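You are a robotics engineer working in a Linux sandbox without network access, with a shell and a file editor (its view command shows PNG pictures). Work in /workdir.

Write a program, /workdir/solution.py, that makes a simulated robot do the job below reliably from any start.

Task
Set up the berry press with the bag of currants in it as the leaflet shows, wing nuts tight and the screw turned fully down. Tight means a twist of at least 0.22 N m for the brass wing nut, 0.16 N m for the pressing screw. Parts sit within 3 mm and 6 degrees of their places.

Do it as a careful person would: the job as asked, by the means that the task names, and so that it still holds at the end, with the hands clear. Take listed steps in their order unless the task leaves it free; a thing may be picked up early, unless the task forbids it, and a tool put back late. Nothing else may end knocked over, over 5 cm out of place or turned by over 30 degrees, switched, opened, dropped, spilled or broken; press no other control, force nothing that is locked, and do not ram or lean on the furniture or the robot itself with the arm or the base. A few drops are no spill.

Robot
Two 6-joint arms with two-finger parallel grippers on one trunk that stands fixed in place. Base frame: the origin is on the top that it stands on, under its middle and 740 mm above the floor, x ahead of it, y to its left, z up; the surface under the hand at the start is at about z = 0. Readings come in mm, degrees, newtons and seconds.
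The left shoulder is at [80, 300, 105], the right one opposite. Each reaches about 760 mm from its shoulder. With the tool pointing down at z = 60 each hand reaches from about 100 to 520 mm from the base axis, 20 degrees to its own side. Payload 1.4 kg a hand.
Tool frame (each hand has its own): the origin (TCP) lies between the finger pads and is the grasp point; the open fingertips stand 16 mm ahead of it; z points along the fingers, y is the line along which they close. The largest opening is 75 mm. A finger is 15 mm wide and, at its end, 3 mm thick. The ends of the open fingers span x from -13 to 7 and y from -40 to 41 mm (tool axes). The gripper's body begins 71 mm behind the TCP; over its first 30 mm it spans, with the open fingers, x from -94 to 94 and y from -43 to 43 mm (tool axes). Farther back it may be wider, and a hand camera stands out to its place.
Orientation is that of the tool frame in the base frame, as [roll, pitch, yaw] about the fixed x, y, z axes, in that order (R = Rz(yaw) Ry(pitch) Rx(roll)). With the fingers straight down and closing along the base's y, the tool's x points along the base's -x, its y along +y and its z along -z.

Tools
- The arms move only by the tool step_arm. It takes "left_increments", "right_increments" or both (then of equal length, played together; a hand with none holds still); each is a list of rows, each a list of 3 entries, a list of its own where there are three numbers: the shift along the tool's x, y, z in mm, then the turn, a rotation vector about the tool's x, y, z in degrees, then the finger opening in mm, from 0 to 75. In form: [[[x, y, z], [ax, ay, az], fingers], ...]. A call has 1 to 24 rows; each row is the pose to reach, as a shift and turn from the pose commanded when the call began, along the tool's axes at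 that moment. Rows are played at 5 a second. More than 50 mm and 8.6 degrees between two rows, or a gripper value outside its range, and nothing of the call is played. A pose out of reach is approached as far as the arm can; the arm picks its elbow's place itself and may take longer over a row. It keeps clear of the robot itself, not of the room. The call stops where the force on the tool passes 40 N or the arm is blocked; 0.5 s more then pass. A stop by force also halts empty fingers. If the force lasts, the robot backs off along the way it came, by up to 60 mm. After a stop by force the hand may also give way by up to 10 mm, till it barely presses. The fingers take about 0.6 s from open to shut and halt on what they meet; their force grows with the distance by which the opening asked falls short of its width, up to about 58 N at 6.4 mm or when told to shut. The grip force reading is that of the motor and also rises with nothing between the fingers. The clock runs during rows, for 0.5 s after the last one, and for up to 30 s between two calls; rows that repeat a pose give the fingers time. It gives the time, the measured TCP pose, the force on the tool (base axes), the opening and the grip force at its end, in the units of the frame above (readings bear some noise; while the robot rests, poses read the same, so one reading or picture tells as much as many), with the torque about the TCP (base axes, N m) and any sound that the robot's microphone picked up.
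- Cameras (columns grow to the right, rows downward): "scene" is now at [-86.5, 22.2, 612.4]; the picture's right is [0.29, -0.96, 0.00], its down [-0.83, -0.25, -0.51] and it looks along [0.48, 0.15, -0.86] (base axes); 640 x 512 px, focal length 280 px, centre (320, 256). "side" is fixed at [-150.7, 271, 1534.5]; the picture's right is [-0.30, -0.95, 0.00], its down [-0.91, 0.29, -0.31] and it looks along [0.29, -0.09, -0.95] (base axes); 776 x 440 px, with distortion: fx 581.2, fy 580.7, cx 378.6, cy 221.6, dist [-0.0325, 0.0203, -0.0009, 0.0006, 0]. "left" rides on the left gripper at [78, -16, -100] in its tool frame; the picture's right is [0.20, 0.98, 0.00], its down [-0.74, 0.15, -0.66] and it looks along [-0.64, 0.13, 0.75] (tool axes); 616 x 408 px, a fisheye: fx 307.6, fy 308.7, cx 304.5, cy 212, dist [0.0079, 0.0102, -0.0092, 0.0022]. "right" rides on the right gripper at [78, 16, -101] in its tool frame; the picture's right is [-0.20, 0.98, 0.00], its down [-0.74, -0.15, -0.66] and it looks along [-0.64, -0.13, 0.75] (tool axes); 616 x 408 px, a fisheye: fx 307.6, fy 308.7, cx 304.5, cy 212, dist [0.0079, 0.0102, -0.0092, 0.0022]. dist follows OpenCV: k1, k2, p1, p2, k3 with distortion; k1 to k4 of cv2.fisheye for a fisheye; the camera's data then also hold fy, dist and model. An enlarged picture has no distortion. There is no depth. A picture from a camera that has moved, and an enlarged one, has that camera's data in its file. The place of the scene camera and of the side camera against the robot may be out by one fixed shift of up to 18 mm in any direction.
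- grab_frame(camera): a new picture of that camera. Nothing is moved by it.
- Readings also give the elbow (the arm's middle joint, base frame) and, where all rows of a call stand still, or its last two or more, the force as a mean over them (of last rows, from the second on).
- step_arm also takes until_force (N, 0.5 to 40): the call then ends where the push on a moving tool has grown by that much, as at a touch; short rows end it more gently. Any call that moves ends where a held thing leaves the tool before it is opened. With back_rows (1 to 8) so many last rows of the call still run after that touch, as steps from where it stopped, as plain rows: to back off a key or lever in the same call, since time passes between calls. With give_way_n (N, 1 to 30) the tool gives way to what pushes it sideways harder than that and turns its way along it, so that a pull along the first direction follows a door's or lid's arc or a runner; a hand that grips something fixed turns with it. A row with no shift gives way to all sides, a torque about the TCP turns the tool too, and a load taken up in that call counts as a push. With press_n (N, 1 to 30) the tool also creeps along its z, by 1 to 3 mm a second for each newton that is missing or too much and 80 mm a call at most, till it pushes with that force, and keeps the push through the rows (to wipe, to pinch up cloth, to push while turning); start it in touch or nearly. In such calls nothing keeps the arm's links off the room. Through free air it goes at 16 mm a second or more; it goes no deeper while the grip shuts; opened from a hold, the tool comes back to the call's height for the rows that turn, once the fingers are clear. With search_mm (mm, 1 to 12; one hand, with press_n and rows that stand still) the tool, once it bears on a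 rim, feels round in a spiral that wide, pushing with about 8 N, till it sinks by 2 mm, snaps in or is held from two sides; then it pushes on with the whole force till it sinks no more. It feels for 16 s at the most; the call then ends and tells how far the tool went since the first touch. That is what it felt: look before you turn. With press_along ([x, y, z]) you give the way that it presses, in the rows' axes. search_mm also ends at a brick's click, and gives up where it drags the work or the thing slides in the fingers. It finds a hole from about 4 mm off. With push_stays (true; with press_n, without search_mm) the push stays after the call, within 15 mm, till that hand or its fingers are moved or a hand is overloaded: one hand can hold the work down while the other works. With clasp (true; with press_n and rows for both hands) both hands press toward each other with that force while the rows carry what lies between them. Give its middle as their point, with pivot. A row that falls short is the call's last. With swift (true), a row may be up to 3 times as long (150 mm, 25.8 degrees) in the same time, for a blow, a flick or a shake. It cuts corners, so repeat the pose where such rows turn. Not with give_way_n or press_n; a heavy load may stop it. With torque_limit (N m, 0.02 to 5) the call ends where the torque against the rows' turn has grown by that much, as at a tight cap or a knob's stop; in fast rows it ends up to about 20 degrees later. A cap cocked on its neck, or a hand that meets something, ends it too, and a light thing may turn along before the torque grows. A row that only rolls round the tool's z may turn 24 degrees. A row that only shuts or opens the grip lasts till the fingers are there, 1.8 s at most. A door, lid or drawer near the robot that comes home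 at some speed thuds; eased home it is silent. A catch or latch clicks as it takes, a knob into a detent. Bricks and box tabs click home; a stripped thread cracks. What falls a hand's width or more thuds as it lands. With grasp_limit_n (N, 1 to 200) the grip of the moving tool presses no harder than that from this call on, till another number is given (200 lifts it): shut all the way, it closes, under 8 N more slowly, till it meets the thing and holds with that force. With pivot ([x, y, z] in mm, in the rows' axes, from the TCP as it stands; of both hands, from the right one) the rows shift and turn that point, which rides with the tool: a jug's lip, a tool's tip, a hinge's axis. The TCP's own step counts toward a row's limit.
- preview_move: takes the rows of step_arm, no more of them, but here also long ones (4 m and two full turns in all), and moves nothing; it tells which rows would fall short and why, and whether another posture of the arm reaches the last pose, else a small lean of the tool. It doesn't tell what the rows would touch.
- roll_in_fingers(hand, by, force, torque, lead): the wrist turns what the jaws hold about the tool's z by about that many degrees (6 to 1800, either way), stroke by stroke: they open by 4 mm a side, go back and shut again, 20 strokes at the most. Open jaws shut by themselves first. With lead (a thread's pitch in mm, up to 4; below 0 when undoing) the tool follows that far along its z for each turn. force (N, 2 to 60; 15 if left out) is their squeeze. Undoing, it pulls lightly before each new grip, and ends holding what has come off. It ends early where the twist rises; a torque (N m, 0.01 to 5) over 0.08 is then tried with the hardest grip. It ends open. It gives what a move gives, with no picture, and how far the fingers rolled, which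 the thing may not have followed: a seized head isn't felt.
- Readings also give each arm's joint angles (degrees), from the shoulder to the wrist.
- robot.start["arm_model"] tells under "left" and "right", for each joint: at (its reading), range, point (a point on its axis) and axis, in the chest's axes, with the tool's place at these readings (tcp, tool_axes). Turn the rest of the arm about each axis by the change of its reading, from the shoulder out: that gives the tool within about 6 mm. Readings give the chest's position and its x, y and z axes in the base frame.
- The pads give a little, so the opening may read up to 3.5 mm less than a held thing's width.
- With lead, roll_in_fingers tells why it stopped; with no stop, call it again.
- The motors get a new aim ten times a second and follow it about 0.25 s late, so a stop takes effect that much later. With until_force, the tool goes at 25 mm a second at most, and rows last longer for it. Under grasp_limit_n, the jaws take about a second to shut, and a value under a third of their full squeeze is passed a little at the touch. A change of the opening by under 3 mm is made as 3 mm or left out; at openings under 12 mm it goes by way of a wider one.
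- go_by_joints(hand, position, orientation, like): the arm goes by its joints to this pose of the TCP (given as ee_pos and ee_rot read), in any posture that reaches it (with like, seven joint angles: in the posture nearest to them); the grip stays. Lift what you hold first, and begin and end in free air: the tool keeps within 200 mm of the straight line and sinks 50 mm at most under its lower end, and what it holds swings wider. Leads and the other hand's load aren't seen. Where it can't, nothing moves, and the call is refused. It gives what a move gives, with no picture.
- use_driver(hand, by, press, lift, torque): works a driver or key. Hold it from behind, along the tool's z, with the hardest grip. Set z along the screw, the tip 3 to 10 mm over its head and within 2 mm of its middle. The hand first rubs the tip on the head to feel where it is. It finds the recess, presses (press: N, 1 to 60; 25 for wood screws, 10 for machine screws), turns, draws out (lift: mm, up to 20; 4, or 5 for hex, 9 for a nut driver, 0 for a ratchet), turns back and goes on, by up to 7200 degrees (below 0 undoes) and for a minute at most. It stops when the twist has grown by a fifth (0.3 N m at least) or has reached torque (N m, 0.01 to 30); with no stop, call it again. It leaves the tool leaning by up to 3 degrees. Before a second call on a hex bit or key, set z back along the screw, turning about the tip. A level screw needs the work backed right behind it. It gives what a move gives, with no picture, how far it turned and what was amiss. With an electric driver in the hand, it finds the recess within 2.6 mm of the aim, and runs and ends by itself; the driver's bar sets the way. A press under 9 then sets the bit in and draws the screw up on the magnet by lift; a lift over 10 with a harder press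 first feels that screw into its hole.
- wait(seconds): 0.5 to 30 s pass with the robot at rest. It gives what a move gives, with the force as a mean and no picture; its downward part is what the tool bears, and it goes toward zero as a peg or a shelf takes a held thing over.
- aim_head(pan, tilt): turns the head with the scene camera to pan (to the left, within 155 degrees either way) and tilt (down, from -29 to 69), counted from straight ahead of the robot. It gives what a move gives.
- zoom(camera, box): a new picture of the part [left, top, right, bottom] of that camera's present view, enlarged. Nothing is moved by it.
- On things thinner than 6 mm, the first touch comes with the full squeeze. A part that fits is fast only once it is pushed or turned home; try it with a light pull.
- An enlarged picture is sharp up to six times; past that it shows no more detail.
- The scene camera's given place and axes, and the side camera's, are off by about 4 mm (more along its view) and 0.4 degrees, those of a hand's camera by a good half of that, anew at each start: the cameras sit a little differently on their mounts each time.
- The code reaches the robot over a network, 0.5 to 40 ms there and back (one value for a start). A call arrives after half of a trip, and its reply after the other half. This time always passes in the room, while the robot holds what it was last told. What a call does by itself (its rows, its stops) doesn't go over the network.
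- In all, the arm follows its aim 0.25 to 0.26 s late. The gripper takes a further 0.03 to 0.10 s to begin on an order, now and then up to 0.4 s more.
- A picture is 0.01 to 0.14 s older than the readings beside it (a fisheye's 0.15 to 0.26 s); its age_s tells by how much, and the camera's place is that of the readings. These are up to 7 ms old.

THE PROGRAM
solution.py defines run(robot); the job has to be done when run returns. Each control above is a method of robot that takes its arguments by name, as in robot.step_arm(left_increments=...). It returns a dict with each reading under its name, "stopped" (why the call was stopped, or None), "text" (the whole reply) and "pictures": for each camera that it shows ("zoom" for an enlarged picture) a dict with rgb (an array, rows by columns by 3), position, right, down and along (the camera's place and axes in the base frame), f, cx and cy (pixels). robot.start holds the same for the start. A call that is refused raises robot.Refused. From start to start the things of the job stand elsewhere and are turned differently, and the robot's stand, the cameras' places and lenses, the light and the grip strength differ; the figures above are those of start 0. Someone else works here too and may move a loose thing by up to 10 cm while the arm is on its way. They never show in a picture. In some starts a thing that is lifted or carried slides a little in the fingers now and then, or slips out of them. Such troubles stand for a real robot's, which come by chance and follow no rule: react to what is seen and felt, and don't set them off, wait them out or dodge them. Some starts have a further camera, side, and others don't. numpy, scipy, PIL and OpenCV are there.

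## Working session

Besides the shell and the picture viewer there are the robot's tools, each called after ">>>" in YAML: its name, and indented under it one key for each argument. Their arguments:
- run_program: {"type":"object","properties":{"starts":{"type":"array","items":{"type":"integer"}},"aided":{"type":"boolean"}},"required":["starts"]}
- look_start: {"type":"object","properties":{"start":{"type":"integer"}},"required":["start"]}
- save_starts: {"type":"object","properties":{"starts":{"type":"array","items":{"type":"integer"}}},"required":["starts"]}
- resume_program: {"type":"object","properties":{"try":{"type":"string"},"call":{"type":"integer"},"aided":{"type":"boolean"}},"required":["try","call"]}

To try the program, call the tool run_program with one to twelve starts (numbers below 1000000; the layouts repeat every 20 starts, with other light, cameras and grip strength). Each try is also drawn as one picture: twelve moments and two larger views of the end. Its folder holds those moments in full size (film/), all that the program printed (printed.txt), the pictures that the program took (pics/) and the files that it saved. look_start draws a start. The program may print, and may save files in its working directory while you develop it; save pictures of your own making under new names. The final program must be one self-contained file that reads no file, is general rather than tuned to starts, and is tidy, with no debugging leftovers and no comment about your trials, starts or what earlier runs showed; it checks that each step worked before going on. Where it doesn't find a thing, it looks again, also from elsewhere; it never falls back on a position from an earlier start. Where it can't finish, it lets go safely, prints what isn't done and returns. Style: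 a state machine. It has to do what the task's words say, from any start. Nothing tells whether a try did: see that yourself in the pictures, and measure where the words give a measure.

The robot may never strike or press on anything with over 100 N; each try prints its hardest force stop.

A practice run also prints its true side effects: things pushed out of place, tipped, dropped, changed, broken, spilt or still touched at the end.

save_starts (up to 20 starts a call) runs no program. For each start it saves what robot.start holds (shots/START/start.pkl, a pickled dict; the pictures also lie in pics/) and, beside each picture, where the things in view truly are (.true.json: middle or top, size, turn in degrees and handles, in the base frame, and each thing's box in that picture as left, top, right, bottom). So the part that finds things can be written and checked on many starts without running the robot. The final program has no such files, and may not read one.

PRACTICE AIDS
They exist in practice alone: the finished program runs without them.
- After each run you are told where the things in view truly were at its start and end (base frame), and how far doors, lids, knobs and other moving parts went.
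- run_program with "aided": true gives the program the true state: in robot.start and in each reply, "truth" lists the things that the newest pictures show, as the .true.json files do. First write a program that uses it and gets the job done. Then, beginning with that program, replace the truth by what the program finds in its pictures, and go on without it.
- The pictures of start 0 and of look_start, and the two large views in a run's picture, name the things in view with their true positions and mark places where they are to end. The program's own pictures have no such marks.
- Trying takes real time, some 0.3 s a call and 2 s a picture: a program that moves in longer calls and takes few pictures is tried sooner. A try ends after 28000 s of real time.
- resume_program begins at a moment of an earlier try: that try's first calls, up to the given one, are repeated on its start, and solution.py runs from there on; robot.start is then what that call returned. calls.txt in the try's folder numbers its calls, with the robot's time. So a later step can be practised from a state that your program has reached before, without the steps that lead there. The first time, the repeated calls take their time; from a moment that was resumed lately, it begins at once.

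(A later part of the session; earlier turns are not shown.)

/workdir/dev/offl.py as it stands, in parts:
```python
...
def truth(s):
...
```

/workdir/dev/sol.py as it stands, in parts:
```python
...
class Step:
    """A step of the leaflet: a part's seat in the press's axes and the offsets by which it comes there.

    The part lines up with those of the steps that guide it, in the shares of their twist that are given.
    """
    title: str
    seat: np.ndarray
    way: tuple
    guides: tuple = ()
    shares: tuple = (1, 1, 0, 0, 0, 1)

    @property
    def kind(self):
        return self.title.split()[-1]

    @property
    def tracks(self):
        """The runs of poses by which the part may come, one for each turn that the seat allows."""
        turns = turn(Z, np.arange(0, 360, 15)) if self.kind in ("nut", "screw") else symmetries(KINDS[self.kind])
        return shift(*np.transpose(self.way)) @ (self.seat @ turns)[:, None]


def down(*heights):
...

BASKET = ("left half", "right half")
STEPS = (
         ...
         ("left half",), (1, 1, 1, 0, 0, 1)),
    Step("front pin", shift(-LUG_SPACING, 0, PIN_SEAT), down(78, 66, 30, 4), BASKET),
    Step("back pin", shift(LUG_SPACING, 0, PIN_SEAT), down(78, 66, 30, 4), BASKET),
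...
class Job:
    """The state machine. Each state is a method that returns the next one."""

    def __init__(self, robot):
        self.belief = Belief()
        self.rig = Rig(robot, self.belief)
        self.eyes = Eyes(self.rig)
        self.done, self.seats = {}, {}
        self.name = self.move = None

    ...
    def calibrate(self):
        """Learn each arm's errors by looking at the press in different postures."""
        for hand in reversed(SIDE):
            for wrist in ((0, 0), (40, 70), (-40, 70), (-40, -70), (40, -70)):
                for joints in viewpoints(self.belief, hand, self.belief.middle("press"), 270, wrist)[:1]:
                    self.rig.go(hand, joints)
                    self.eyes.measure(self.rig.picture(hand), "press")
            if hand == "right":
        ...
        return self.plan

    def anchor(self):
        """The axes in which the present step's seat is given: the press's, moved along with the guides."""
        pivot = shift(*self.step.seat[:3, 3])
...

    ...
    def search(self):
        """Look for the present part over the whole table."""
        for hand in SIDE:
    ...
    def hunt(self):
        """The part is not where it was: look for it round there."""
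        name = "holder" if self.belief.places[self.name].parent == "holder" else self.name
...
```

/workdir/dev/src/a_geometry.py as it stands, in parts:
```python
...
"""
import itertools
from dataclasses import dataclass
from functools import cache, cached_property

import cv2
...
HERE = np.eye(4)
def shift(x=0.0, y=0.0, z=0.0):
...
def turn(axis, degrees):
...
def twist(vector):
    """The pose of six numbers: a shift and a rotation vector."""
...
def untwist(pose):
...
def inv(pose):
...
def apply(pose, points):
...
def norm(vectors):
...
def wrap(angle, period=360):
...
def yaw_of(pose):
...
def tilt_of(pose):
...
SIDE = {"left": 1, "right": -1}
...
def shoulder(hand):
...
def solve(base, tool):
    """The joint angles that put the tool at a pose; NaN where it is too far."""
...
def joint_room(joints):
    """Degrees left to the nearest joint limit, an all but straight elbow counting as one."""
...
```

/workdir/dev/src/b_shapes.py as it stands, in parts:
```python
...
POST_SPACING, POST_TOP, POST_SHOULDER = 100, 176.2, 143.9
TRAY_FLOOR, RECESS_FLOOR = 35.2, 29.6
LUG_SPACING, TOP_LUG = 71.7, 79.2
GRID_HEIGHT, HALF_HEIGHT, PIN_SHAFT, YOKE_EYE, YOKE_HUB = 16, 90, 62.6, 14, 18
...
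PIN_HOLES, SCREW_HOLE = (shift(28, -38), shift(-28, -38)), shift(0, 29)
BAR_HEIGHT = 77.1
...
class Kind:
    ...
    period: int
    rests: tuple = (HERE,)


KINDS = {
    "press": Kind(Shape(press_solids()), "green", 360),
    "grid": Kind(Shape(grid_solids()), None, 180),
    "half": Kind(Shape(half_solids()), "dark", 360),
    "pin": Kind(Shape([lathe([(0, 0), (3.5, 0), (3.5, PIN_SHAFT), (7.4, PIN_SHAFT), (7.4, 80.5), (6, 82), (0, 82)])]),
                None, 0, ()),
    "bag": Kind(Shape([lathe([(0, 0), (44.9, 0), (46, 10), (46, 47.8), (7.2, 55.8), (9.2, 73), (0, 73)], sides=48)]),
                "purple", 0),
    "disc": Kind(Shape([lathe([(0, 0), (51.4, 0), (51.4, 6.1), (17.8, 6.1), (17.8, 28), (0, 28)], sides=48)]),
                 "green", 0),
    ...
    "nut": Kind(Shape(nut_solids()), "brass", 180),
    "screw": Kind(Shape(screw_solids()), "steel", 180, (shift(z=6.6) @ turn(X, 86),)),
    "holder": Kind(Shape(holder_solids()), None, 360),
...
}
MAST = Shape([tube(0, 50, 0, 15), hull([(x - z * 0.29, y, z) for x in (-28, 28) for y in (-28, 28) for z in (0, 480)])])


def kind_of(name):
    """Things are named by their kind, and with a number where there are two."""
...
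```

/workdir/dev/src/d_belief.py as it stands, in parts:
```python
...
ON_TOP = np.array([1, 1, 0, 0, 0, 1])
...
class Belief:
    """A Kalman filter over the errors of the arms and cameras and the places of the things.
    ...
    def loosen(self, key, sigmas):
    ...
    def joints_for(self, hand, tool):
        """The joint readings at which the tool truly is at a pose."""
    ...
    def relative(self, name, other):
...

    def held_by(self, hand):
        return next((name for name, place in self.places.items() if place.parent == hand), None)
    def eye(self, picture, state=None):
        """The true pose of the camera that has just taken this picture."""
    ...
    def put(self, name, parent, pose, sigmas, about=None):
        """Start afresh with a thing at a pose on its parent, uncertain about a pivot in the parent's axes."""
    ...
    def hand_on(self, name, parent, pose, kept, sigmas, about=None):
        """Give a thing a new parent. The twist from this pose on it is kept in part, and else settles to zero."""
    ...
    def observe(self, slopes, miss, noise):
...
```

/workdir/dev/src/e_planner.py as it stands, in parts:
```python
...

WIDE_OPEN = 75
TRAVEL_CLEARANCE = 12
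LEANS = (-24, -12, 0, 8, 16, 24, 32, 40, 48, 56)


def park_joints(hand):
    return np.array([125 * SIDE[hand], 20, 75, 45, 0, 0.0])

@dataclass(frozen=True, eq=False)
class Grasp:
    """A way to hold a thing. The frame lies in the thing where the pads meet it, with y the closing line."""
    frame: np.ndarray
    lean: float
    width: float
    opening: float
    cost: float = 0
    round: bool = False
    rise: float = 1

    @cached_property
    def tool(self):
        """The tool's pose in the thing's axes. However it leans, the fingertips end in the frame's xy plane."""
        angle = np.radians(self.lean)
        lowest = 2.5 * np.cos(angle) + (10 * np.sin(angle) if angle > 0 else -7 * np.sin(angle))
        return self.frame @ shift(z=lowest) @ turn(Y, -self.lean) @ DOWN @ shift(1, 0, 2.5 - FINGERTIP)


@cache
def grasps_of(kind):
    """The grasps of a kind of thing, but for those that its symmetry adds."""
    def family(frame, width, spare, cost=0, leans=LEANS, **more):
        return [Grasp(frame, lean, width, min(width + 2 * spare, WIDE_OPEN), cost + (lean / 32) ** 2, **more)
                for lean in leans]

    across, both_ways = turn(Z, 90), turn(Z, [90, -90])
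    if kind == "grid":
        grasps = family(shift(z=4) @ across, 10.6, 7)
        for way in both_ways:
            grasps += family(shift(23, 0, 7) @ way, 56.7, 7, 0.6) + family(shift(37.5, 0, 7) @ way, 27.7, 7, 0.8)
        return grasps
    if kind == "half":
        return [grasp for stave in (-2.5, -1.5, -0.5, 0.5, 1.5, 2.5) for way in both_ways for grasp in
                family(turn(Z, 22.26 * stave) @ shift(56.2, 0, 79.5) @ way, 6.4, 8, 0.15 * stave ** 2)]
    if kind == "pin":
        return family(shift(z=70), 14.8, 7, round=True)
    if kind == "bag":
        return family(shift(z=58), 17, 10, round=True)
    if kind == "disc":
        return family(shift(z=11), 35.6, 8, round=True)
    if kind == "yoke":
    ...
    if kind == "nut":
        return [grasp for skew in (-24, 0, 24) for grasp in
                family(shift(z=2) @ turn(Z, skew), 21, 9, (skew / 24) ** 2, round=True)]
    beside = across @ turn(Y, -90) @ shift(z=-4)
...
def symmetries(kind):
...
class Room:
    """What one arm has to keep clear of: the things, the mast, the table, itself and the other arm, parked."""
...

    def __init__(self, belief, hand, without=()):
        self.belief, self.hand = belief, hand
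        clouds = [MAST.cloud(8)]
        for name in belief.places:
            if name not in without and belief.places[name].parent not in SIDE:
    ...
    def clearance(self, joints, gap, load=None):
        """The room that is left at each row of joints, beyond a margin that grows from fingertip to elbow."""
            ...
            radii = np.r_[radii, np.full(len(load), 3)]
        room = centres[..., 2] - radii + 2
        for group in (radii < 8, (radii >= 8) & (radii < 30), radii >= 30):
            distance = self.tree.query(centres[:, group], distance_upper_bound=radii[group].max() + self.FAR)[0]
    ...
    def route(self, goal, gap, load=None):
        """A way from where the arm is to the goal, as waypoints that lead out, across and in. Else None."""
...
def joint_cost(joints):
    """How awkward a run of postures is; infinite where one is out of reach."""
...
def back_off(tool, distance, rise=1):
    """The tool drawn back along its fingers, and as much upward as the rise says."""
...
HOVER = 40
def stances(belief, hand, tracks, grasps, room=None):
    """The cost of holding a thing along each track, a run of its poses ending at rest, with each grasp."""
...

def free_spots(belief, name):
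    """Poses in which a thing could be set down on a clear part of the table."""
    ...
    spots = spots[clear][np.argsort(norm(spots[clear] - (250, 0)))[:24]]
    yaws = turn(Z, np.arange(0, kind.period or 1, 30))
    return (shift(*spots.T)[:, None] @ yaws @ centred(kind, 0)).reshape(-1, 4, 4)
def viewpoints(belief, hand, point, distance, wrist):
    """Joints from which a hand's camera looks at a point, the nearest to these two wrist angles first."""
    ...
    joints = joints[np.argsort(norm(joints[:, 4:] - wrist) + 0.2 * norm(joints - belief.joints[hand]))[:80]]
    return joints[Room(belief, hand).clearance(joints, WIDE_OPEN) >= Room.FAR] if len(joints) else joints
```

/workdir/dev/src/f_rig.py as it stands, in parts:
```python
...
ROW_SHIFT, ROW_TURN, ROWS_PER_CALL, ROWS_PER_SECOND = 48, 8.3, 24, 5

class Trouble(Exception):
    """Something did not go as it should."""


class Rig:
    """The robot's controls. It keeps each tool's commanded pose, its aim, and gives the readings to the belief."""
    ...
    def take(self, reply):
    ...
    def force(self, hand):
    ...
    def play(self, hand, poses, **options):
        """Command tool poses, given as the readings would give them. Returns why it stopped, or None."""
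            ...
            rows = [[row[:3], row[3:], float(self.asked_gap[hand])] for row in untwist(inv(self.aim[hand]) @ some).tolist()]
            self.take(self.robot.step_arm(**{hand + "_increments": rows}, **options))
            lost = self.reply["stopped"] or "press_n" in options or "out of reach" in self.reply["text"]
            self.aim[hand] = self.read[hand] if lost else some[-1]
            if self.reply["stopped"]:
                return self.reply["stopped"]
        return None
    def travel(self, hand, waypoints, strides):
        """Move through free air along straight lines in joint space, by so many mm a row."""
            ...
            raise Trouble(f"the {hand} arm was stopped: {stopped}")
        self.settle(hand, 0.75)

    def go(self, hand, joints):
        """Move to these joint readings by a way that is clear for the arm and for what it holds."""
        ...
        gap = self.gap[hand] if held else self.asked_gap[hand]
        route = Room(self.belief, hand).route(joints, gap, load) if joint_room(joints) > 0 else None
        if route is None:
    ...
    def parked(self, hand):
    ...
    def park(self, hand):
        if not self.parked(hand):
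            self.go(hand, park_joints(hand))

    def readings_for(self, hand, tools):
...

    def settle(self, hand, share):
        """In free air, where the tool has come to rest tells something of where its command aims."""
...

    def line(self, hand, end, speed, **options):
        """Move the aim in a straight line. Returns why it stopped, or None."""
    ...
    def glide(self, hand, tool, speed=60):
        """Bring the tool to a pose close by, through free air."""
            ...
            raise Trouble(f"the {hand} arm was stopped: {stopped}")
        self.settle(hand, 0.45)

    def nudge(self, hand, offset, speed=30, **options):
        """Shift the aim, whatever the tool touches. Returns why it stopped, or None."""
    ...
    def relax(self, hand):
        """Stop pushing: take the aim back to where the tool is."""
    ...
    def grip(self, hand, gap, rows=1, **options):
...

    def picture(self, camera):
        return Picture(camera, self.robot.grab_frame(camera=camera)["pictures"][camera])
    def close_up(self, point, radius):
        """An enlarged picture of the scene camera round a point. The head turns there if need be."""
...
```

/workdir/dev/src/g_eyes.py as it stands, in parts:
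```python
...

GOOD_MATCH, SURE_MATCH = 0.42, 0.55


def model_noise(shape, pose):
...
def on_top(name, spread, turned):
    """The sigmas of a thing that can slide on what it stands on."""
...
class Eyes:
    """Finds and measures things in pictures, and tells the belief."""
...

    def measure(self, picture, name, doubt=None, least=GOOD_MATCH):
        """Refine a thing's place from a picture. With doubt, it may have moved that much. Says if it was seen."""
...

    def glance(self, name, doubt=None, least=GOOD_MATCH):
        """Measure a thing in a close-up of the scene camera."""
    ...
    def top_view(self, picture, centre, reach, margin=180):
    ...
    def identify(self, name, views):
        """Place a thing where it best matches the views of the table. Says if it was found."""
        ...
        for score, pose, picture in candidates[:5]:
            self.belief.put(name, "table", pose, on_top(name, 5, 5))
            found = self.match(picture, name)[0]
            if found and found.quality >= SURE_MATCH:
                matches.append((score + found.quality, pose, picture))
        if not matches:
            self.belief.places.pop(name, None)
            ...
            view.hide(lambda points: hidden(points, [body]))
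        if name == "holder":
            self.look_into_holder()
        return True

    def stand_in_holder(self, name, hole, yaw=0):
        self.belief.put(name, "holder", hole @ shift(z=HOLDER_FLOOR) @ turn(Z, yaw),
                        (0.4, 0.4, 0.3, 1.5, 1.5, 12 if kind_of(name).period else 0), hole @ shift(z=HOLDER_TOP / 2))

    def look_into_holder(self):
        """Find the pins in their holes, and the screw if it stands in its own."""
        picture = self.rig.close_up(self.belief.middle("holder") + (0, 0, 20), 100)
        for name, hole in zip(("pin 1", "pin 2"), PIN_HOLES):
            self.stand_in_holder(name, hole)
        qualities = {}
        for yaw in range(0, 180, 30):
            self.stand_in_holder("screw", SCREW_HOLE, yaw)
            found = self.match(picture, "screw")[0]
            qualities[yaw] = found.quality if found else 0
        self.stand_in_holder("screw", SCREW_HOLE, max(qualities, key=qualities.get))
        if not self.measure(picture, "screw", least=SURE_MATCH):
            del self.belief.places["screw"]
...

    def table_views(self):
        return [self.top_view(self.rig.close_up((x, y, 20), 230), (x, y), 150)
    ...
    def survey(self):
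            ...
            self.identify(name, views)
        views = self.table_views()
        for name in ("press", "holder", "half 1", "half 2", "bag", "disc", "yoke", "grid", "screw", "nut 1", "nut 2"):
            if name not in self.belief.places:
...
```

```bash
cd /workdir/dev; cat ov.py; ls ../runs/009_start7/ov ../runs/009_start10/ov ../runs/009_start0/ov| grep bag | tr '\n' ' '; ./tr 009_start7 192 219 bag; ./tr 009_start10 228 262 bag | head -30
```

```text
import sys,glob,cv2,os
sys.path.insert(0,'/workdir/dev')
from sheet import sheet
d=sys.argv[1]; d=d if os.path.isdir(d) else '/workdir/runs/'+d; fs=[]
cols=3; w=616
for a in sys.argv[2:]:
    if a.startswith('c='): cols=int(a[2:]); continue
    if a.startswith('w='): w=int(a[2:]); continue
    n,_,k=a.partition(':')
    fs+=sorted(glob.glob(f'{d}/ov/{int(n):04d}_{k}*.jpg'))[:1]
sheet([cv2.imread(f)[:,:,::-1] for f in fs],'/workdir/m.png',min(cols,len(fs)),w,[os.path.basename(f) for f in fs],asp=408/616)
0027_bag_ok.jpg 0187_bag_ok.jpg 0189_bag_ok.jpg 0191_bag_ok.jpg 0195_bag_ok.jpg 0197_bag_ok.jpg 0199_bag_ok.jpg 0201_bag_ok.jpg 0203_bag_ok.jpg 0205_bag_ok.jpg 0207_bag_ok.jpg 0211_bag_ok.jpg 0028_bag_ok.jpg 0230_bag_ok.jpg 0232_bag_ok.jpg 0234_bag_ok.jpg 0237_bag_ok.jpg 0239_bag_ok.jpg 0241_bag_ok.jpg 0243_bag_ok.jpg 0245_bag_ok.jpg 0247_bag_ok.jpg 0249_bag_ok.jpg 0251_bag_ok.jpg 0255_bag_ok.jpg 0032_bag_ok.jpg 0194_bag_ok.jpg 0196_bag_ok.jpg 0198_bag_ok.jpg 0201_bag_ok.jpg 0203_bag_ok.jpg 0205_bag_ok.jpg 0207_bag_no.jpg 0209_bag_ok.jpg 0211_bag_ok.jpg 0213_bag_ok.jpg 0215_bag_no.jpg 0219_bag_no.jpg 
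[192 237] == plan | bag pin 1
[192 237] == approach | bag bag right lean 48 w17 cost 4.1 final True
[193 241] >r 14r -19.2 424.8 82.2 | -27.1 -21.8 -35.1 g37 F -6.7 -7.6 -2.1 gap 36.8 0.1  => r bag OK q0.55 484.3 194.5 0.0
[194 241] == grasp | bag bag
[195 243] >r 5r 5.4 -4.1 27.0 | 0.4 -0.5 -0.4 g37 F -5.1 -5.9 -1.3 gap 36.8 0.0  => r bag OK q0.49 484.3 194.2 0.0
[197 244] >r 3r 7.3 -0.6 13.4 | 0.0 0.0 0.2 g37 F -4.7 -4.5 -0.7 gap 36.8 0.1  => r bag OK q0.47 484.3 194.3 0.0
[199 247] >r 3r 0.0 0.0 0.0 g0 grasp_limit_n=20 F -3.8 -4.3 0.1 gap 17.6 16.7 
[200 248] >r 4r -18.4 0.2 -16.8 g0 F -5.0 -7.4 -5.3 gap 17.6 16.9  => r bag OK q0.49 484.5 191.7 22.2
[201 248] == carry | bag bag
[202 253] >r 22r 189.4 -224.2 -371.0 | 19.3 1.5 21.2 g0 F 1.8 0.5 -2.4 gap 17.6 17.4  => r bag OK q0.54 -14.0 -1.9 134.5 1.3 8.3 15.5
[203 253] == fit | bag bag
[204 254] >r 3r 0.8 1.3 4.4 | 0.8 -8.3 -2.3 g0 F 2.0 -0.4 -1.0 gap 17.6 17.0  => r bag OK q0.54 -6.7 0.9 129.3 0.5 0.5 16.0
[206 256] >r 2r -4.5 -1.9 2.6 | 0.1 -0.5 -0.6 g0 F -3.3 1.5 -5.3 gap 17.6 16.7  => r bag NO q0.41 -3.0 -0.4 129.4 0.2 0.5 16.1
[208 257] >r 2r -2.0 -1.2 0.1 | 0.2 -0.5 -0.1 g0 F -2.3 0.8 -5.8 gap 17.6 17.2  => r bag OK q0.58 -0.8 -2.2 131.0 -0.1 -0.0 16.2
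[210 258] >r 2r -0.1 0.6 0.2 | -0.0 -0.0 0.2 g0 F 1.9 1.3 -1.6 gap 17.6 17.1  => r bag OK q0.56 -0.0 -1.4 131.2 -0.1 -0.3 16.0
[212 261] >r 13r 36.7 1.4 26.5 g0 until_force=10 F 2.6 -0.6 -0.5 gap 17.6 16.9  => r bag OK q0.45 -2.3 0.5 86.5 -0.3 3.2 16.4
[214 264] >r 12r 30.8 -0.4 27.0 g0 until_force=10 F -2.2 0.7 2.7 gap 17.6 17.5 
[215 264] see r bag NO | on right 0.4 -0.2 8.8 0.8 7.6 -1.3 | press 4.6 0.3 50.1 -0.3 2.3 16.1
[215 264] == release | bag bag
[216 266] >r 3r 10.4 2.3 6.3 | -1.0 0.4 1.1 g0 F -13.5 -2.6 14.9 gap 17.6 16.7 
[217 268] >r 1r 0.0 0.0 0.0 g37 F 0.0 0.1 -0.5 gap 36.5 0.1 
[218 269] >r 5r -16.8 -0.2 -36.5 g37 F 0.1 0.9 -2.4 gap 36.5 0.0 
[219 269] see r bag NO | on press 10.8 3.7 0.0 0.0 0.0 1.0 | press 10.8 3.7 45.8 0.0 0.0 16.0
[219 269] == plan | disc bag
[219 269] == approach | disc disc right lean 16 w35.6 cost 0.7 final True


[228 293] >l 24r 616.3 -391.8 -439.3 | 69.2 6.6 95.6 g37 F -0.7 0.3 1.0 gap 37.4 0.1 
[229 295] >l 6r 55.4 -171.6 -18.6 | 10.3 1.8 17.8 g37 F -3.7 1.4 -1.0 gap 37.4 0.0  => l bag OK q0.46 521.9 115.9 0.0
[230 295] == grasp | bag bag
[231 297] >l 5r 4.7 2.8 26.9 | -0.4 0.3 -0.1 g37 F -2.9 1.1 1.5 gap 37.4 0.1  => l bag OK q0.46 522.1 116.2 0.0
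[233 298] >l 3r 2.8 -0.5 15.7 | 0.1 -0.1 0.3 g37 F 0.2 -0.4 0.6 gap 37.4 0.0  => l bag OK q0.48 522.1 116.0 0.0
[235 301] >l 3r 0.0 0.0 0.0 g0 grasp_limit_n=20 F -3.5 2.0 0.3 gap 17.7 16.4 
[236 302] >l 4r -12.3 -0.0 -21.8 g0 F -2.1 0.7 -4.9 gap 17.7 16.4  => l bag OK q0.48 517.3 118.4 18.6
[237 302] == carry | bag bag
[238 307] >l 15r 50.0 -195.3 -169.7 | 14.8 -0.2 26.1 g0 F -1.3 2.6 -3.7 gap 17.7 15.9  => l bag OK q0.45 -1.5 3.1 145.5 0.9 -0.3 -44.7
[239 307] == fit | bag bag
[240 308] >l 4r 4.1 -0.6 14.0 | 0.8 -0.0 -0.6 g0 F 3.5 -5.5 0.2 gap 17.7 16.6  => l bag OK q0.46 -1.0 2.1 127.3 0.6 0.5 -44.9
[242 310] >l 2r -2.9 -1.0 -2.9 | 0.6 -0.6 -0.1 g0 F 3.6 -3.6 0.6 gap 17.7 15.6  => l bag OK q0.47 -0.9 -2.3 132.7 -0.2 -0.2 -45.1
[244 311] >l 2r 0.8 0.7 1.3 | -0.1 0.3 0.2 g0 F -2.8 3.4 -6.6 gap 17.7 16.6  => l bag OK q0.47 -0.9 -0.5 129.3 -0.3 0.2 -44.9
[246 312] >l 2r -1.1 0.2 -1.3 | -0.2 0.0 0.4 g0 F -4.1 4.8 -7.1 gap 17.7 16.0  => l bag OK q0.48 0.5 -1.3 132.7 -0.0 -0.1 -44.9
[248 316] >l 13r 23.6 0.7 41.2 g0 until_force=10 F -3.6 4.4 -5.1 gap 17.7 16.1  => l bag OK q0.59 -0.0 0.4 85.8 0.1 0.6 -44.6
[250 319] >l 11r 17.2 -0.6 34.5 g0 until_force=10 F 1.2 -0.7 -1.7 gap 17.7 16.3  => l bag OK q0.70 -0.4 -1.3 46.1 -0.0 -0.4 -44.8
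[251 319] == release | bag bag
[252 320] >l 3r 3.0 2.3 0.9 | -0.9 0.3 0.5 g0 F 3.1 -3.4 3.0 gap 17.7 16.8 
[253 322] >l 1r 0.0 0.0 0.0 g37 F 0.1 0.0 0.1 gap 36.8 0.0 
[254 323] >l 5r -8.9 -0.2 -38.9 g37 F 0.5 -0.9 -1.3 gap 36.8 0.0  => l bag OK q0.82 0.6 0.0 46.2 -0.0 -0.5 -44.7
[255 323] == plan | disc bag
[255 323] == approach | disc disc right lean 16 w35.6 cost 0.8 final True
[256 329] >l 24r 603.4 428.6 -370.2 | -70.4 -5.1 -105.2 g37 F -0.2 -4.5 -2.8 gap 36.8 0.1 
[257 332] >l 10r 85.9 334.0 -75.5 | -26.6 -2.5 -32.7 g37 F 2.2 -4.5 -2.6 gap 36.8 0.0 
[258 337] >r 24r 591.1 88.4 -383.3 | -76.5 7.4 -136.5 g52 F -1.1 -1.3 -1.3 gap 51.6 0.0 
[259 339] >r 6r 69.3 102.0 7.3 | -9.0 4.0 -27.8 g52 F -1.5 -1.9 -0.7 gap 51.6 0.1 
[260 339] == grasp | disc disc
[261 340] >r 4r -1.4 -2.1 22.2 | -0.0 -0.4 0.4 g52 F -1.3 0.4 1.3 gap 51.6 0.1 
```

```bash
cd /workdir/dev; python3 ov.py 009_start7 194:bag 201:bag 209:bag 213:bag 215:bag 219:bag c=3 w=600
```

```text
(no output)
```

View /workdir/m.png

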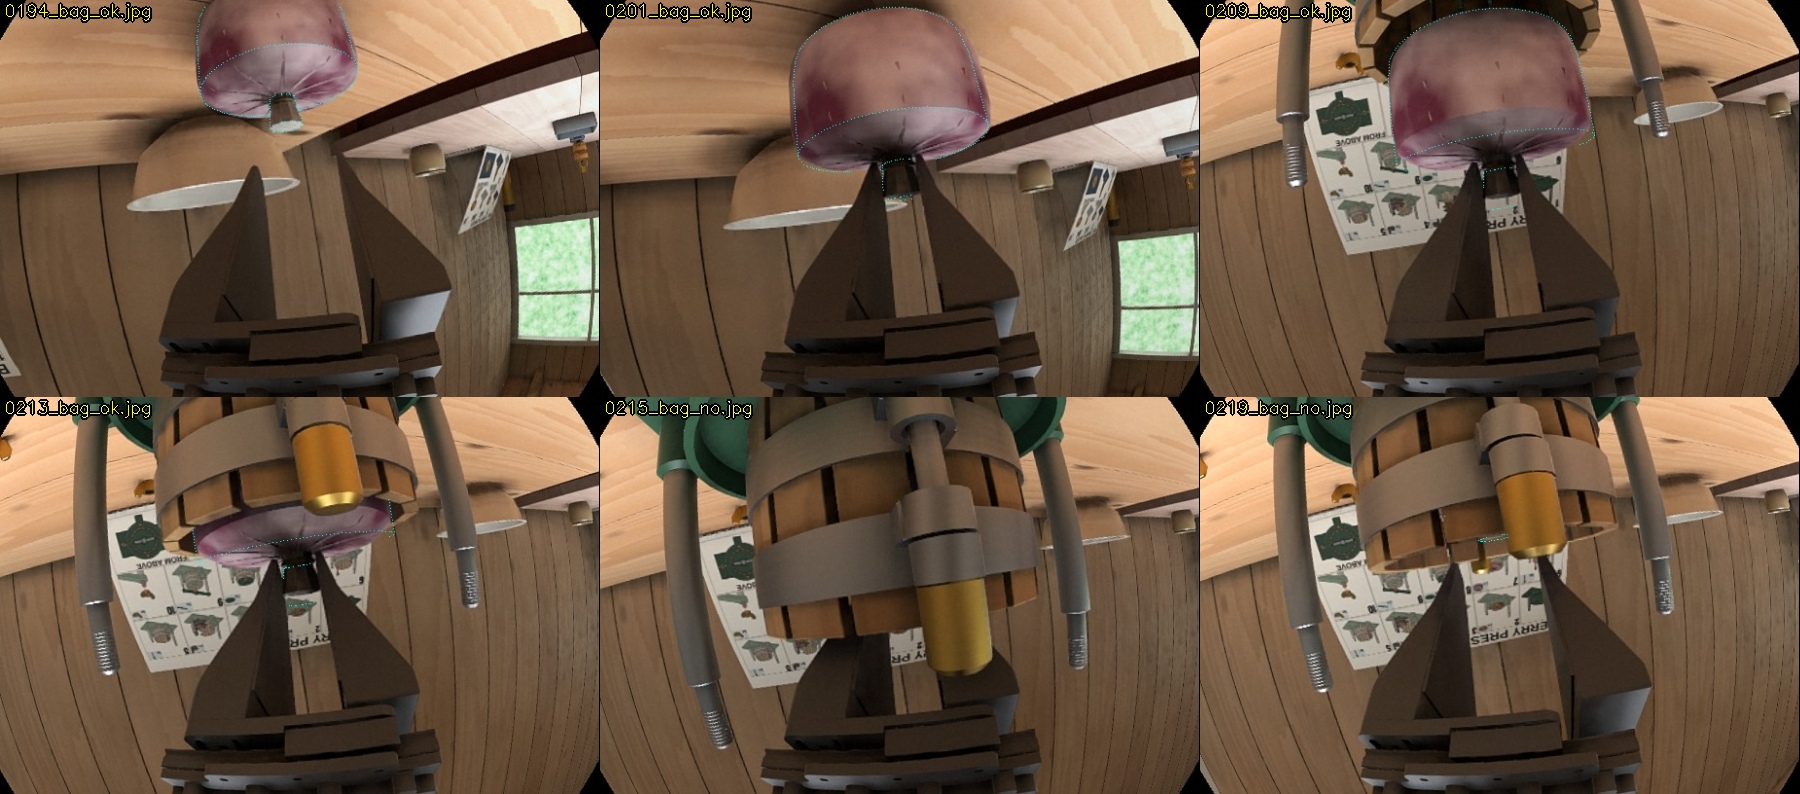

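```bash
cd /workdir/dev; cp -r src src_bak1; cat > src/h_places.py <<'E'


# ---------------------------------------------------------------------------------- the leaflet

GRID_SEAT, HALF_SEAT = RECESS_FLOOR + 0.2, TRAY_FLOOR + 1
PIN_SEAT = HALF_SEAT + TOP_LUG - PIN_SHAFT
BAG_SEAT = GRID_SEAT + GRID_HEIGHT
DISC_SEAT = BAG_SEAT + 52
NUT_START, NUT_SEAT, NUT_PITCH = 168.6, POST_SHOULDER + YOKE_EYE, 1.75
SCREW_START, SCREW_SEAT, SCREW_PITCH = 156.3, DISC_SEAT + 28, 6


@dataclass(frozen=True)
class Stop:
    """A point on a part's way, given from its seat. It is steered there to a tolerance, or with none, pushed there."""
    up: float
    tolerance: float = 0
    aside: float = 0
    guided: bool = True

    @property
    def offset(self):
        return shift(0, self.aside, self.up)


@dataclass(frozen=True, eq=False)
class Step:
    """A step of the leaflet: where a part is put, in the press's axes, and the way by which it comes there.

    At guided stops the part lines up with those of the guiding steps, in the given shares of their twist.
    A threaded part is then turned down by its travel.
    """
    title: str
    seat: np.ndarray
    way: tuple
    guides: tuple = ()
    shares: tuple = (1, 1, 0, 0, 0, 1)
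    travel: float = 0

    @property
    def kind(self):
        return self.title.split()[-1]

    @property
    def seats(self):
        """The seat in each of the turns that it allows."""
        return self.seat @ (turn(Z, np.arange(0, 360, 15)) if self.travel else symmetries(KINDS[self.kind]))


BASKET = ("left half", "right half")
PIN_WAY = (Stop(78), Stop(66, 0.8), Stop(57), Stop(30), Stop(6), Stop(4, 1.2, guided=False))
NUT_WAY = (Stop(23), Stop(11.5, 0.9), Stop(1))
STEPS = (
    Step("grid", shift(z=GRID_SEAT), (Stop(36), Stop(9.5, 1), Stop(0.5))),
    Step("left half", shift(z=HALF_SEAT) @ turn(Z, 90), (Stop(32, 0, 7), Stop(13, 2.5, 3), Stop(0.8, 1)),
         ("grid",), (0.6, 0, 0, 0, 0, 0)),
    Step("right half", shift(z=HALF_SEAT) @ turn(Z, -90),
         (Stop(28, 0, -18), Stop(3, 2.5, -19), Stop(0.5, 1.3, -18), Stop(0.5, 1)), ("left half",), (1, 1, 1, 0, 0, 1)),
    Step("front pin", shift(-LUG_SPACING, 0, PIN_SEAT), PIN_WAY, BASKET),
    Step("back pin", shift(LUG_SPACING, 0, PIN_SEAT), PIN_WAY, BASKET),
    Step("bag", shift(z=BAG_SEAT), (Stop(100), Stop(86, 2.5), Stop(40), Stop(8), Stop(2, 1.1))),
    Step("disc", shift(z=DISC_SEAT), (Stop(48), Stop(32, 0.9), Stop(22), Stop(1, guided=False)), BASKET),
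    Step("yoke", shift(z=POST_SHOULDER), (Stop(48), Stop(36, 0.9), Stop(25), Stop(0.5))),
    Step("left nut", shift(0, POST_SPACING, NUT_START), NUT_WAY, travel=NUT_START - NUT_SEAT),
    Step("right nut", shift(0, -POST_SPACING, NUT_START), NUT_WAY, travel=NUT_START - NUT_SEAT),
    Step("screw", shift(z=SCREW_START), (Stop(22), Stop(10, 1.2), Stop(0.5)), ("yoke",), travel=SCREW_START - SCREW_SEAT),
)
PARTS = ("grid", "half 1", "half 2", "pin 1", "pin 2", "bag", "disc", "yoke", "nut 1", "nut 2", "screw")
E
cat > src/i_job.py <<'E'


# ---------------------------------------------------------------------------------- the job

SLIP = np.array([1.5, 0.2, 1.5, 0.5, 3, 0.5])
SETTLING = np.array([1.5, 1.5, 2, 1, 1, 1])
PLACE_SHIFT, PLACE_TURN, LUG_MISS = 2.2, 4, 1.7
NUT_TWIST, SCREW_TWIST = 0.36, 0.3
MOST_TROUBLES, MOST_CORRECTIONS = 7, 3
SET_DOWN = (Stop(25), Stop(1, 2.5))
CORRECTION = (Stop(1), Stop(1, guided=False), Stop(0.8, 0.9, guided=False))


class Job:
    """The state machine. Each state is a method that returns the next one."""

    def __init__(self, robot):
        self.belief = Belief()
        self.rig = Rig(robot, self.belief)
        self.eyes = Eyes(self.rig)
        self.done, self.seats = {}, {}
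        self.troubles, self.corrections = Counter(), Counter()
        self.name = self.move = self.way = self.hand = self.turning = None
        self.banned = []

    @property
    def step(self):
        return next((step for step in STEPS if step.title not in self.done), None)

    @property
    def kind(self):
        return self.name.split()[0]

    def run(self):
        state = self.begin
        while state:
            try:
                state = state()
            except Trouble as trouble:
                state = self.react(state, trouble)

    def react(self, state, trouble):
        title = self.step.title if self.step else "end"
        print(f"{title}: {trouble}")
        self.troubles[title] += 1
        if state == self.finish:
            return self.report
        if self.troubles[title] > MOST_TROUBLES + 1 or self.step is None:
            return self.finish
        if "press" not in self.belief.places:
            return self.survey
        return self.give_up if self.troubles[title] > MOST_TROUBLES else self.recover

    # ---- finding things

    def begin(self):
        for hand in SIDE:
            self.rig.travel(hand, [self.belief.joints[hand] - (0, 30, 0, 0, 0, 0), park_joints(hand)], [ROW_SHIFT] * 2)
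        return self.survey

    def survey(self):
        self.eyes.survey()
        if "press" not in self.belief.places or not self.eyes.glance("press"):
            raise Trouble("the press is not to be seen")
        return self.calibrate

    def calibrate(self):
        """Learn each arm's errors by looking at the press in different postures."""
        for hand in SIDE:
            self.take_hand(hand)
            for wrist in ((0, 0), (40, 70), (-40, 70), (-40, -70), (40, -70)):
                for joints in viewpoints(self.belief, hand, self.belief.middle("press"), 270, wrist)[:1]:
                    self.rig.go(hand, joints)
                    self.eyes.measure(self.rig.picture(hand), "press")
        return self.sweep

    def sweep(self):
        """Look with the hands' cameras for whatever the head has not found."""
        for hand in reversed(SIDE):
            for x, y in SWEEP:
                if self.belief.missing:
                    self.take_hand(hand)
                    self.eyes.look_down(hand, (x, y * SIDE[hand], 0))
        return self.plan

    def search(self):
        """Look for the present part over the whole table."""
        self.park()
        self.eyes.identify_missing(self.eyes.table_views())
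        self.sweep()
        if self.name not in self.belief.places:
            raise Trouble(f"the {self.kind} is not to be seen")
        return self.plan

    def hunt(self):
        """The part is not where it was: look for it round there."""
        places = self.belief.places
        lost = "holder" if places[self.name].parent == "holder" else self.name
        centre = self.belief.middle(lost)
        gone = [name for name in places if lost in (name, places[name].parent)]
        if places[lost].parent in SIDE:
            del places[lost]
        self.park()
        for name in gone:
            places.pop(name, None)
        self.eyes.identify(lost, [self.eyes.top_view(self.rig.close_up((*centre[:2], 20), 230), centre, 140)])
        return self.plan

    def take_hand(self, hand):
        """Work with this hand from now on, the other being out of the way."""
        self.rig.park(*set(SIDE) - {hand})
        self.hand = hand

    def park(self):
        for hand in SIDE:
            self.rig.park(hand)

    # ---- choosing a move

    def anchor(self, guided=True):
        """The axes in which the present step's seat is given: the press's, moved along with the guides."""
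        pivot = shift(*self.step.seat[:3, 3])
        errors = [untwist(inv(pivot) @ self.belief.relative(self.done[guide], "press") @ inv(self.seats[guide]) @ pivot)
                  for guide in self.step.guides if guided]
        error = twist(np.mean(errors or [np.zeros(6)], 0) * self.step.shares)
        return self.belief.pose("press") @ pivot @ error @ inv(pivot)

    def target(self, stop):
        """The pose of the part at a stop of its way."""
        base = self.anchor(stop.guided or self.step.title == "right half") if self.move.final else HERE
        return base @ stop.offset @ self.move.seat

    def nearly_seated(self, step, name):
        pose = self.belief.relative(name, "press")
        return (self.belief.places[name].parent == "press" and norm(pose[:2, 3] - step.seat[:2, 3]) < 9
                and tilt_of(pose) < (2.5 if step.kind in ("grid", "half") else 15))

    def plan(self):
        step = self.step
        if step is None:
            return self.finish
        names = [name for name in PARTS if name.startswith(step.kind) and name not in self.done.values()]
        known = [name for name in names if name in self.belief.places]
        if not known:
            self.name = names[0]
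            return self.search
        seated = [name for name in known if self.nearly_seated(step, name)]
        if seated and step.travel:
            self.name = seated[0]
            return self.prepare_nut if step.kind == "nut" else self.prepare_screw
        self.way = CORRECTION if seated else step.way
        seats = self.anchor() @ step.seats
        if seated:
            seats = seats[abs(wrap(yaw_of(seats) - yaw_of(self.belief.pose(seated[0])))) < 20]
        offsets = self.anchor() @ np.array([stop.offset for stop in self.way]) @ inv(self.anchor())
        moves = {name: plan_move(self.belief, name, offsets @ seats[:, None], bool(seated), self.banned)
                 for name in seated or known}
        if not any(moves.values()):
            raise Trouble(f"no hand can take the {step.kind} to its place")
        self.name, self.move = min(((name, move) for name, move in moves.items() if move), key=lambda pair: pair[1].cost)
        if self.move.final:
            self.move.seat = inv(self.way[-1].offset) @ inv(self.anchor()) @ self.move.seat
        else:
            self.way = SET_DOWN
        place = self.belief.places[self.name]
        place.remainder = place.remainder @ self.move.symmetry
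        self.take_hand(self.move.hand)
        return self.approach

    # ---- picking up

    def grasping(self, distance=0):
        return back_off(self.belief.pose(self.name) @ self.move.grasp.tool, distance, self.move.grasp.rise)

    def look_at_pick(self, doubt=0):
        """Measure the part that is about to be taken, and what it stands in. Says if it was seen."""
        picture = self.rig.picture(self.hand)
        parent = self.belief.places[self.name].parent
        if parent != "table":
            seen = self.eyes.measure(picture, parent, on_top(parent, doubt, doubt) * (parent == "holder"))
            return self.eyes.measure(picture, self.name) or (seen and parent == "press")
        return self.eyes.measure(picture, self.name, on_top(self.name, doubt, doubt))

    def approach(self):
        self.rig.asked_gap[self.hand] = self.move.grasp.opening
        self.rig.go(self.hand, self.belief.joints_for(self.hand, self.grasping(HOVER)))
        return self.grasp if self.look_at_pick(3) else self.hunt

    def grasp(self):
        hand, grasp = self.hand, self.move.grasp
        self.rig.glide(hand, self.grasping(18), 40)
        if not self.look_at_pick(0.5):
            return self.hunt
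        for _ in range(4):
            self.rig.glide(hand, self.grasping(), 30)
            self.look_at_pick()
            if norm(self.grasping()[:3, 3] - self.belief.pose(hand)[:3, 3]) < 1.5:
                break
        gap = self.rig.grip(hand, 0, 3, grasp_limit_n=kind_of(self.name).squeeze)
        if not grasp.width - 4.5 < gap < grasp.width + 3.5:
            raise Trouble(f"the fingers shut to {gap:.0f} mm, not on the {self.kind}")
        self.belief.hand_on(self.name, hand, inv(grasp.tool), (1, 0, 1, 0, 1, grasp.round), (0.5, 0.3, 0.5, 1, 1, 1),
                            inv(grasp.tool) @ grasp.frame)
        if self.way is CORRECTION:
            self.look(SLIP)
            return self.fit
        self.rig.nudge(hand, (0, 0, self.move.lift), 50)
        self.look(SLIP)
        return self.carry

    # ---- putting down

    def gripping(self):
        return self.rig.gap[self.hand] > min(self.move.grasp.width - 4, 5)

    def look(self, doubt):
        """Measure the held part in the fingers, and what it goes to."""
        if not self.gripping():
            raise Trouble(f"the {self.kind} has slipped out of the fingers")
        picture = self.rig.picture(self.hand)
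        if self.move.final and norm(self.belief.relative(self.name, "press")[:2, 3]) < 130:
            self.eyes.measure(picture, "press")
            for guide in self.step.guides:
                self.eyes.measure(picture, self.done[guide], on_top(self.done[guide], 0.3, 0.2))
        return self.eyes.follow(picture, self.name, doubt, 4 * SLIP)

    def placing(self, stop, deeper=0):
        return shift(z=-deeper) @ self.target(stop) @ self.belief.relative(self.hand, self.name)

    def miss(self, stop):
        """How far the foot of the part is from a stop: sideways, and its highest point upward."""
        kind = kind_of(self.name)
        foot = kind.shape.corners[kind.shape.corners[:, 2] < 1]
        misses = apply(self.belief.pose(self.name), foot) - apply(self.target(stop), foot)
        return norm(misses[:, :2]).max() if kind.period else norm(misses[:, :2].mean(0)), misses[:, 2].mean()

    def steer(self, stop):
        """Bring the held part to a stop, looking and correcting. Says if it got there."""
        for attempt in range(10):
            self.rig.glide(self.hand, self.placing(stop), 30)
            self.look(SLIP / 4)
            sideways, upward = self.miss(stop)
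            if max(sideways, abs(upward) / 2) < stop.tolerance * (1 + 0.08 * attempt):
                return True
        return False

    def push(self, stop):
        """Lower the held part to a stop, along whatever guides it. Says if it got there."""
        for deeper in (0, 2.5):
            self.rig.line(self.hand, self.rig.readings_for(self.hand, self.placing(stop, deeper)), 25, until_force=14)
            self.look(SLIP / 2)
            if self.miss(stop)[1] < 2.5:
                return True
        return False

    def carry(self):
        self.rig.go(self.hand, self.belief.joints_for(self.hand, self.placing(self.way[0])))
        if not self.look(SLIP):
            raise Trouble(f"the {self.kind} is not to be seen in the fingers")
        return self.fit

    def fit(self):
        for stop in self.way[1:]:
            arrived = self.steer(stop) if stop.tolerance else self.push(stop)
            if not arrived and not (stop.tolerance and stop is self.way[-1] and self.miss(stop)[1] < 2.5):
                self.withdraw(stop)
                raise Trouble(f"the {self.kind} does not go into its place")
        return self.release

    def withdraw(self, stop):
        """Take the part back along its way."""
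        self.rig.relax(self.hand)
        for earlier in self.way[:self.way.index(stop)][::-1]:
            self.rig.line(self.hand, self.rig.readings_for(self.hand, self.placing(earlier)), 40)

    def release(self):
        hand, grasp = self.hand, self.move.grasp
        self.rig.relax(hand)
        self.rig.grip(hand, grasp.opening)
        self.belief.hand_on(self.name, "press" if self.move.final else "table", self.move.seat, ON_TOP, SETTLING)
        self.rig.glide(hand, back_off(self.belief.pose(hand), HOVER, grasp.rise))
        if self.move.final:
            return self.check
        return self.plan if self.look_at_pick() else self.hunt

    # ---- checking

    def astray(self, step, name):
        """How far a part is from its place, as a share of what is put up with."""
        kind = kind_of(name)
        pose = inv(shift(z=-step.travel) @ step.seat) @ self.belief.relative(name, "press")
        turned = wrap(yaw_of(pose), kind.period) if kind.period and not step.travel else 0
        middle = kind.shape.centre * (1 if step.kind == "half" else (0, 0, 1))
        return max(norm(apply(pose, [middle])[0] - middle) / PLACE_SHIFT, np.hypot(turned, tilt_of(pose)) / PLACE_TURN)

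    def inspect(self, picture, doubt=None):
        """Measure the press, the basket and the present part. Says if that was seen."""
        self.eyes.measure(picture, "press")
        for name in self.done.values():
            if name.startswith(("half", "pin")):
                self.eyes.measure(picture, name, on_top(name, 0.6, 0.5))
        return self.eyes.measure(picture, self.name, doubt)

    def check(self):
        """See that the part has come to rest in its place, and that those before it have kept theirs."""
        step, name = self.step, self.name
        if not self.inspect(self.rig.picture(self.hand)) or step.kind == "bag":
            for joints in viewpoints(self.belief, self.hand, self.belief.middle(name), 210, (0, 0))[:1]:
                self.rig.go(self.hand, joints)
            picture = self.rig.picture(self.hand)
            if not self.inspect(picture) and not self.eyes.measure(picture, name, (3, 3, 10, 4, 4, 3)):
                return self.hunt
        if step.travel:
            return self.plan
        loose = step.kind == "half" and "front pin" not in self.done and self.miss(Stop(0))[0] > LUG_MISS
        self.seats[step.title], self.done[step.title] = self.move.seat, name
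        for other in STEPS:
            wrong = other.title in self.done and (self.astray(other, self.done[other.title]) > 1 or loose and other is step)
            if wrong and self.corrections[other.title] < MOST_CORRECTIONS:
                self.corrections[other.title] += 1
                del self.done[other.title]
                break
        return self.plan

    # ---- turning the nuts

    def height_left(self):
        return self.belief.relative(self.name, "press")[2, 3] - self.step.seat[2, 3] + self.step.travel

    def turned(self, degrees, pitch, doubt):
        """Note that the threaded part has been turned clockwise."""
        place = self.belief.places[self.name]
        place.remainder = place.remainder @ shift(z=-pitch * degrees / 360) @ turn(Z, -degrees)
        self.belief.loosen(self.name, (0.1, 0.1, 0.05 + pitch / 20, 0.2, 0.2, doubt))

    def look_at_thread(self):
        picture = self.rig.picture(self.hand)
        self.eyes.measure(picture, "press")
        if not self.eyes.follow(picture, self.name, None, (1, 1, 2, 1, 1, 25)):
            raise Trouble(f"the {self.kind} is not to be seen on its thread")

    def around(self, bearings, up=0, out=0):
        """The readings for the turning tool at bearings about the threaded part."""
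        centre = shift(*self.belief.pose(self.name)[:3, 3])
        return self.rig.readings_for(self.hand, self.turning.tools(centre @ shift(z=up), bearings, out))

    def bearing(self):
        return self.turning.bearing(self.belief.pose(self.name), self.belief.pose(self.hand))

    def resistance(self):
        """The torque about the threaded part's axis that the tool meets in turning clockwise."""
        lever = (self.belief.pose(self.hand)[:3, 3] - self.belief.pose(self.name)[:3, 3]) / 1000
        return self.rig.reply[self.hand + "_moment"][2] + np.cross(lever, self.rig.force(self.hand))[2]

    def enter(self, turning, bearing, gap):
        """Bring the turning tool down beside the threaded part."""
        self.turning = turning
        self.take_hand(turning.hand)
        self.rig.grip(self.hand, gap, grasp_limit_n=10)
        self.rig.go(self.hand, solve(shoulder(self.hand), self.around(bearing, ENTRY_HEIGHT)))
        self.look_at_thread()
        self.rig.line(self.hand, self.around(bearing), 40)
        self.rig.settle(self.hand)
        self.look_at_thread()

    def leave(self):
        """Let go of the threaded part, and count it as done if it is down."""
        self.rig.nudge(self.hand, (0, 0, ENTRY_HEIGHT), 40)
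        self.look_at_thread()
        if self.height_left() > 2.5:
            raise Trouble(f"the {self.kind} is stuck {self.height_left():.0f} mm above its seat")
        self.done[self.step.title] = self.name
        return self.plan

    def prepare_nut(self):
        turning = plan_strokes(self.belief, self.name, self.height_left())
        self.enter(turning, turning.first, NUT_OPENING)
        return self.wind

    def swing(self, end, stride, sink=0, **options):
        start = self.bearing()
        shares = np.r_[np.linspace(0, 1, int(abs(end - start) / stride) + 2)[1:], 1]
        return self.rig.play(self.hand, self.around(start + shares * (end - start), -sink * shares), **options)

    def wind(self):
        """One stroke: take the nut by its hub or across its wings, and swing round it."""
        hand, turning = self.hand, self.turning
        if len(turning.drags) > MOST_STROKES:
            raise Trouble("the nut turns without getting tight")
        bearings = np.arange(turning.first, turning.last, -2)
        skews = abs(wrap(bearings - yaw_of(self.belief.pose(self.name)), 180))
        start = bearings[np.argmax((skews < 18) | (skews > 82))]
        self.swing(start, 7.5)
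        self.rig.settle(hand)
        self.rig.grip(hand, 0, grasp_limit_n=45)
        start, slow = self.bearing(), self.height_left() < 1.3
        stopped = self.swing(turning.last, 2.5 if slow else 7.5, NUT_PITCH * (start - turning.last) / 360, torque_limit=0.2)
        tight = stopped and self.height_left() < 3 and self.tighten_nut()
        if not stopped:
            turning.drags.append(self.resistance())
        self.turned(start - self.bearing(), NUT_PITCH, 5)
        self.rig.grip(hand, NUT_OPENING)
        if tight:
            return self.leave
        turning.drags += [0.1] * bool(stopped)
        self.look_at_thread()
        return self.wind

    def tighten_nut(self):
        """Twist on in small steps till the nut is tight. Says if it is."""
        self.rig.grip(self.hand, 0, grasp_limit_n=200)
        needed, pivot = NUT_TWIST + self.turning.drag, shift(*self.belief.pose(self.name)[:3, 3] - self.rig.offset(self.hand))
        for _ in range(14):
            if self.resistance() > needed or self.bearing() < self.turning.last - 3:
                break
            if self.rig.line(self.hand, pivot @ turn(Z, -1.5) @ inv(pivot) @ self.rig.aim[self.hand], 20):
                break
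        tight = self.resistance() > needed
        self.rig.line(self.hand, self.rig.read[self.hand], 20)
        return tight

    # ---- turning the screw

    def prepare_screw(self):
        self.enter(plan_stirring(self.belief, self.name, self.height_left()), yaw_of(self.belief.pose(self.name)) + 55, 0)
        return self.stir

    def stir(self):
        """Push the screw's bar round with the shut fingers, till it stops."""
        hand, turning = self.hand, self.turning
        bearing = self.bearing()
        for _ in range(3):
            if len(turning.drags) > MOST_STIRS:
                raise Trouble("the screw turns without getting tight")
            angles = np.linspace(0, 30 if self.height_left() < 2.5 else 60, 4)[1:]
            stopped = self.rig.play(hand, self.around(bearing - angles, -SCREW_PITCH * angles / 360))
            bearing -= angles[-1]
            ahead = wrap(yaw_of(self.belief.pose(self.name)) - self.bearing() + BAR_LEAD + 45, 180) - 45
            self.turned(max(ahead, 0) * (ahead < 100), SCREW_PITCH, 2)
            if stopped or wrap(self.bearing() - bearing) > 28:
                return self.tighten_screw
            turning.drags.append(self.resistance())
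        self.look_at_thread()
        return self.stir

    def tighten_screw(self):
        """Push on along the tangent till the screw is tight."""
        hand, start = self.hand, self.bearing()
        needed, tangent = SCREW_TWIST + self.turning.drag, turn(Z, start)[:3, 1] * -1
        self.rig.line(hand, shift(*10 * tangent) @ self.rig.read[hand], 40)
        for _ in range(16):
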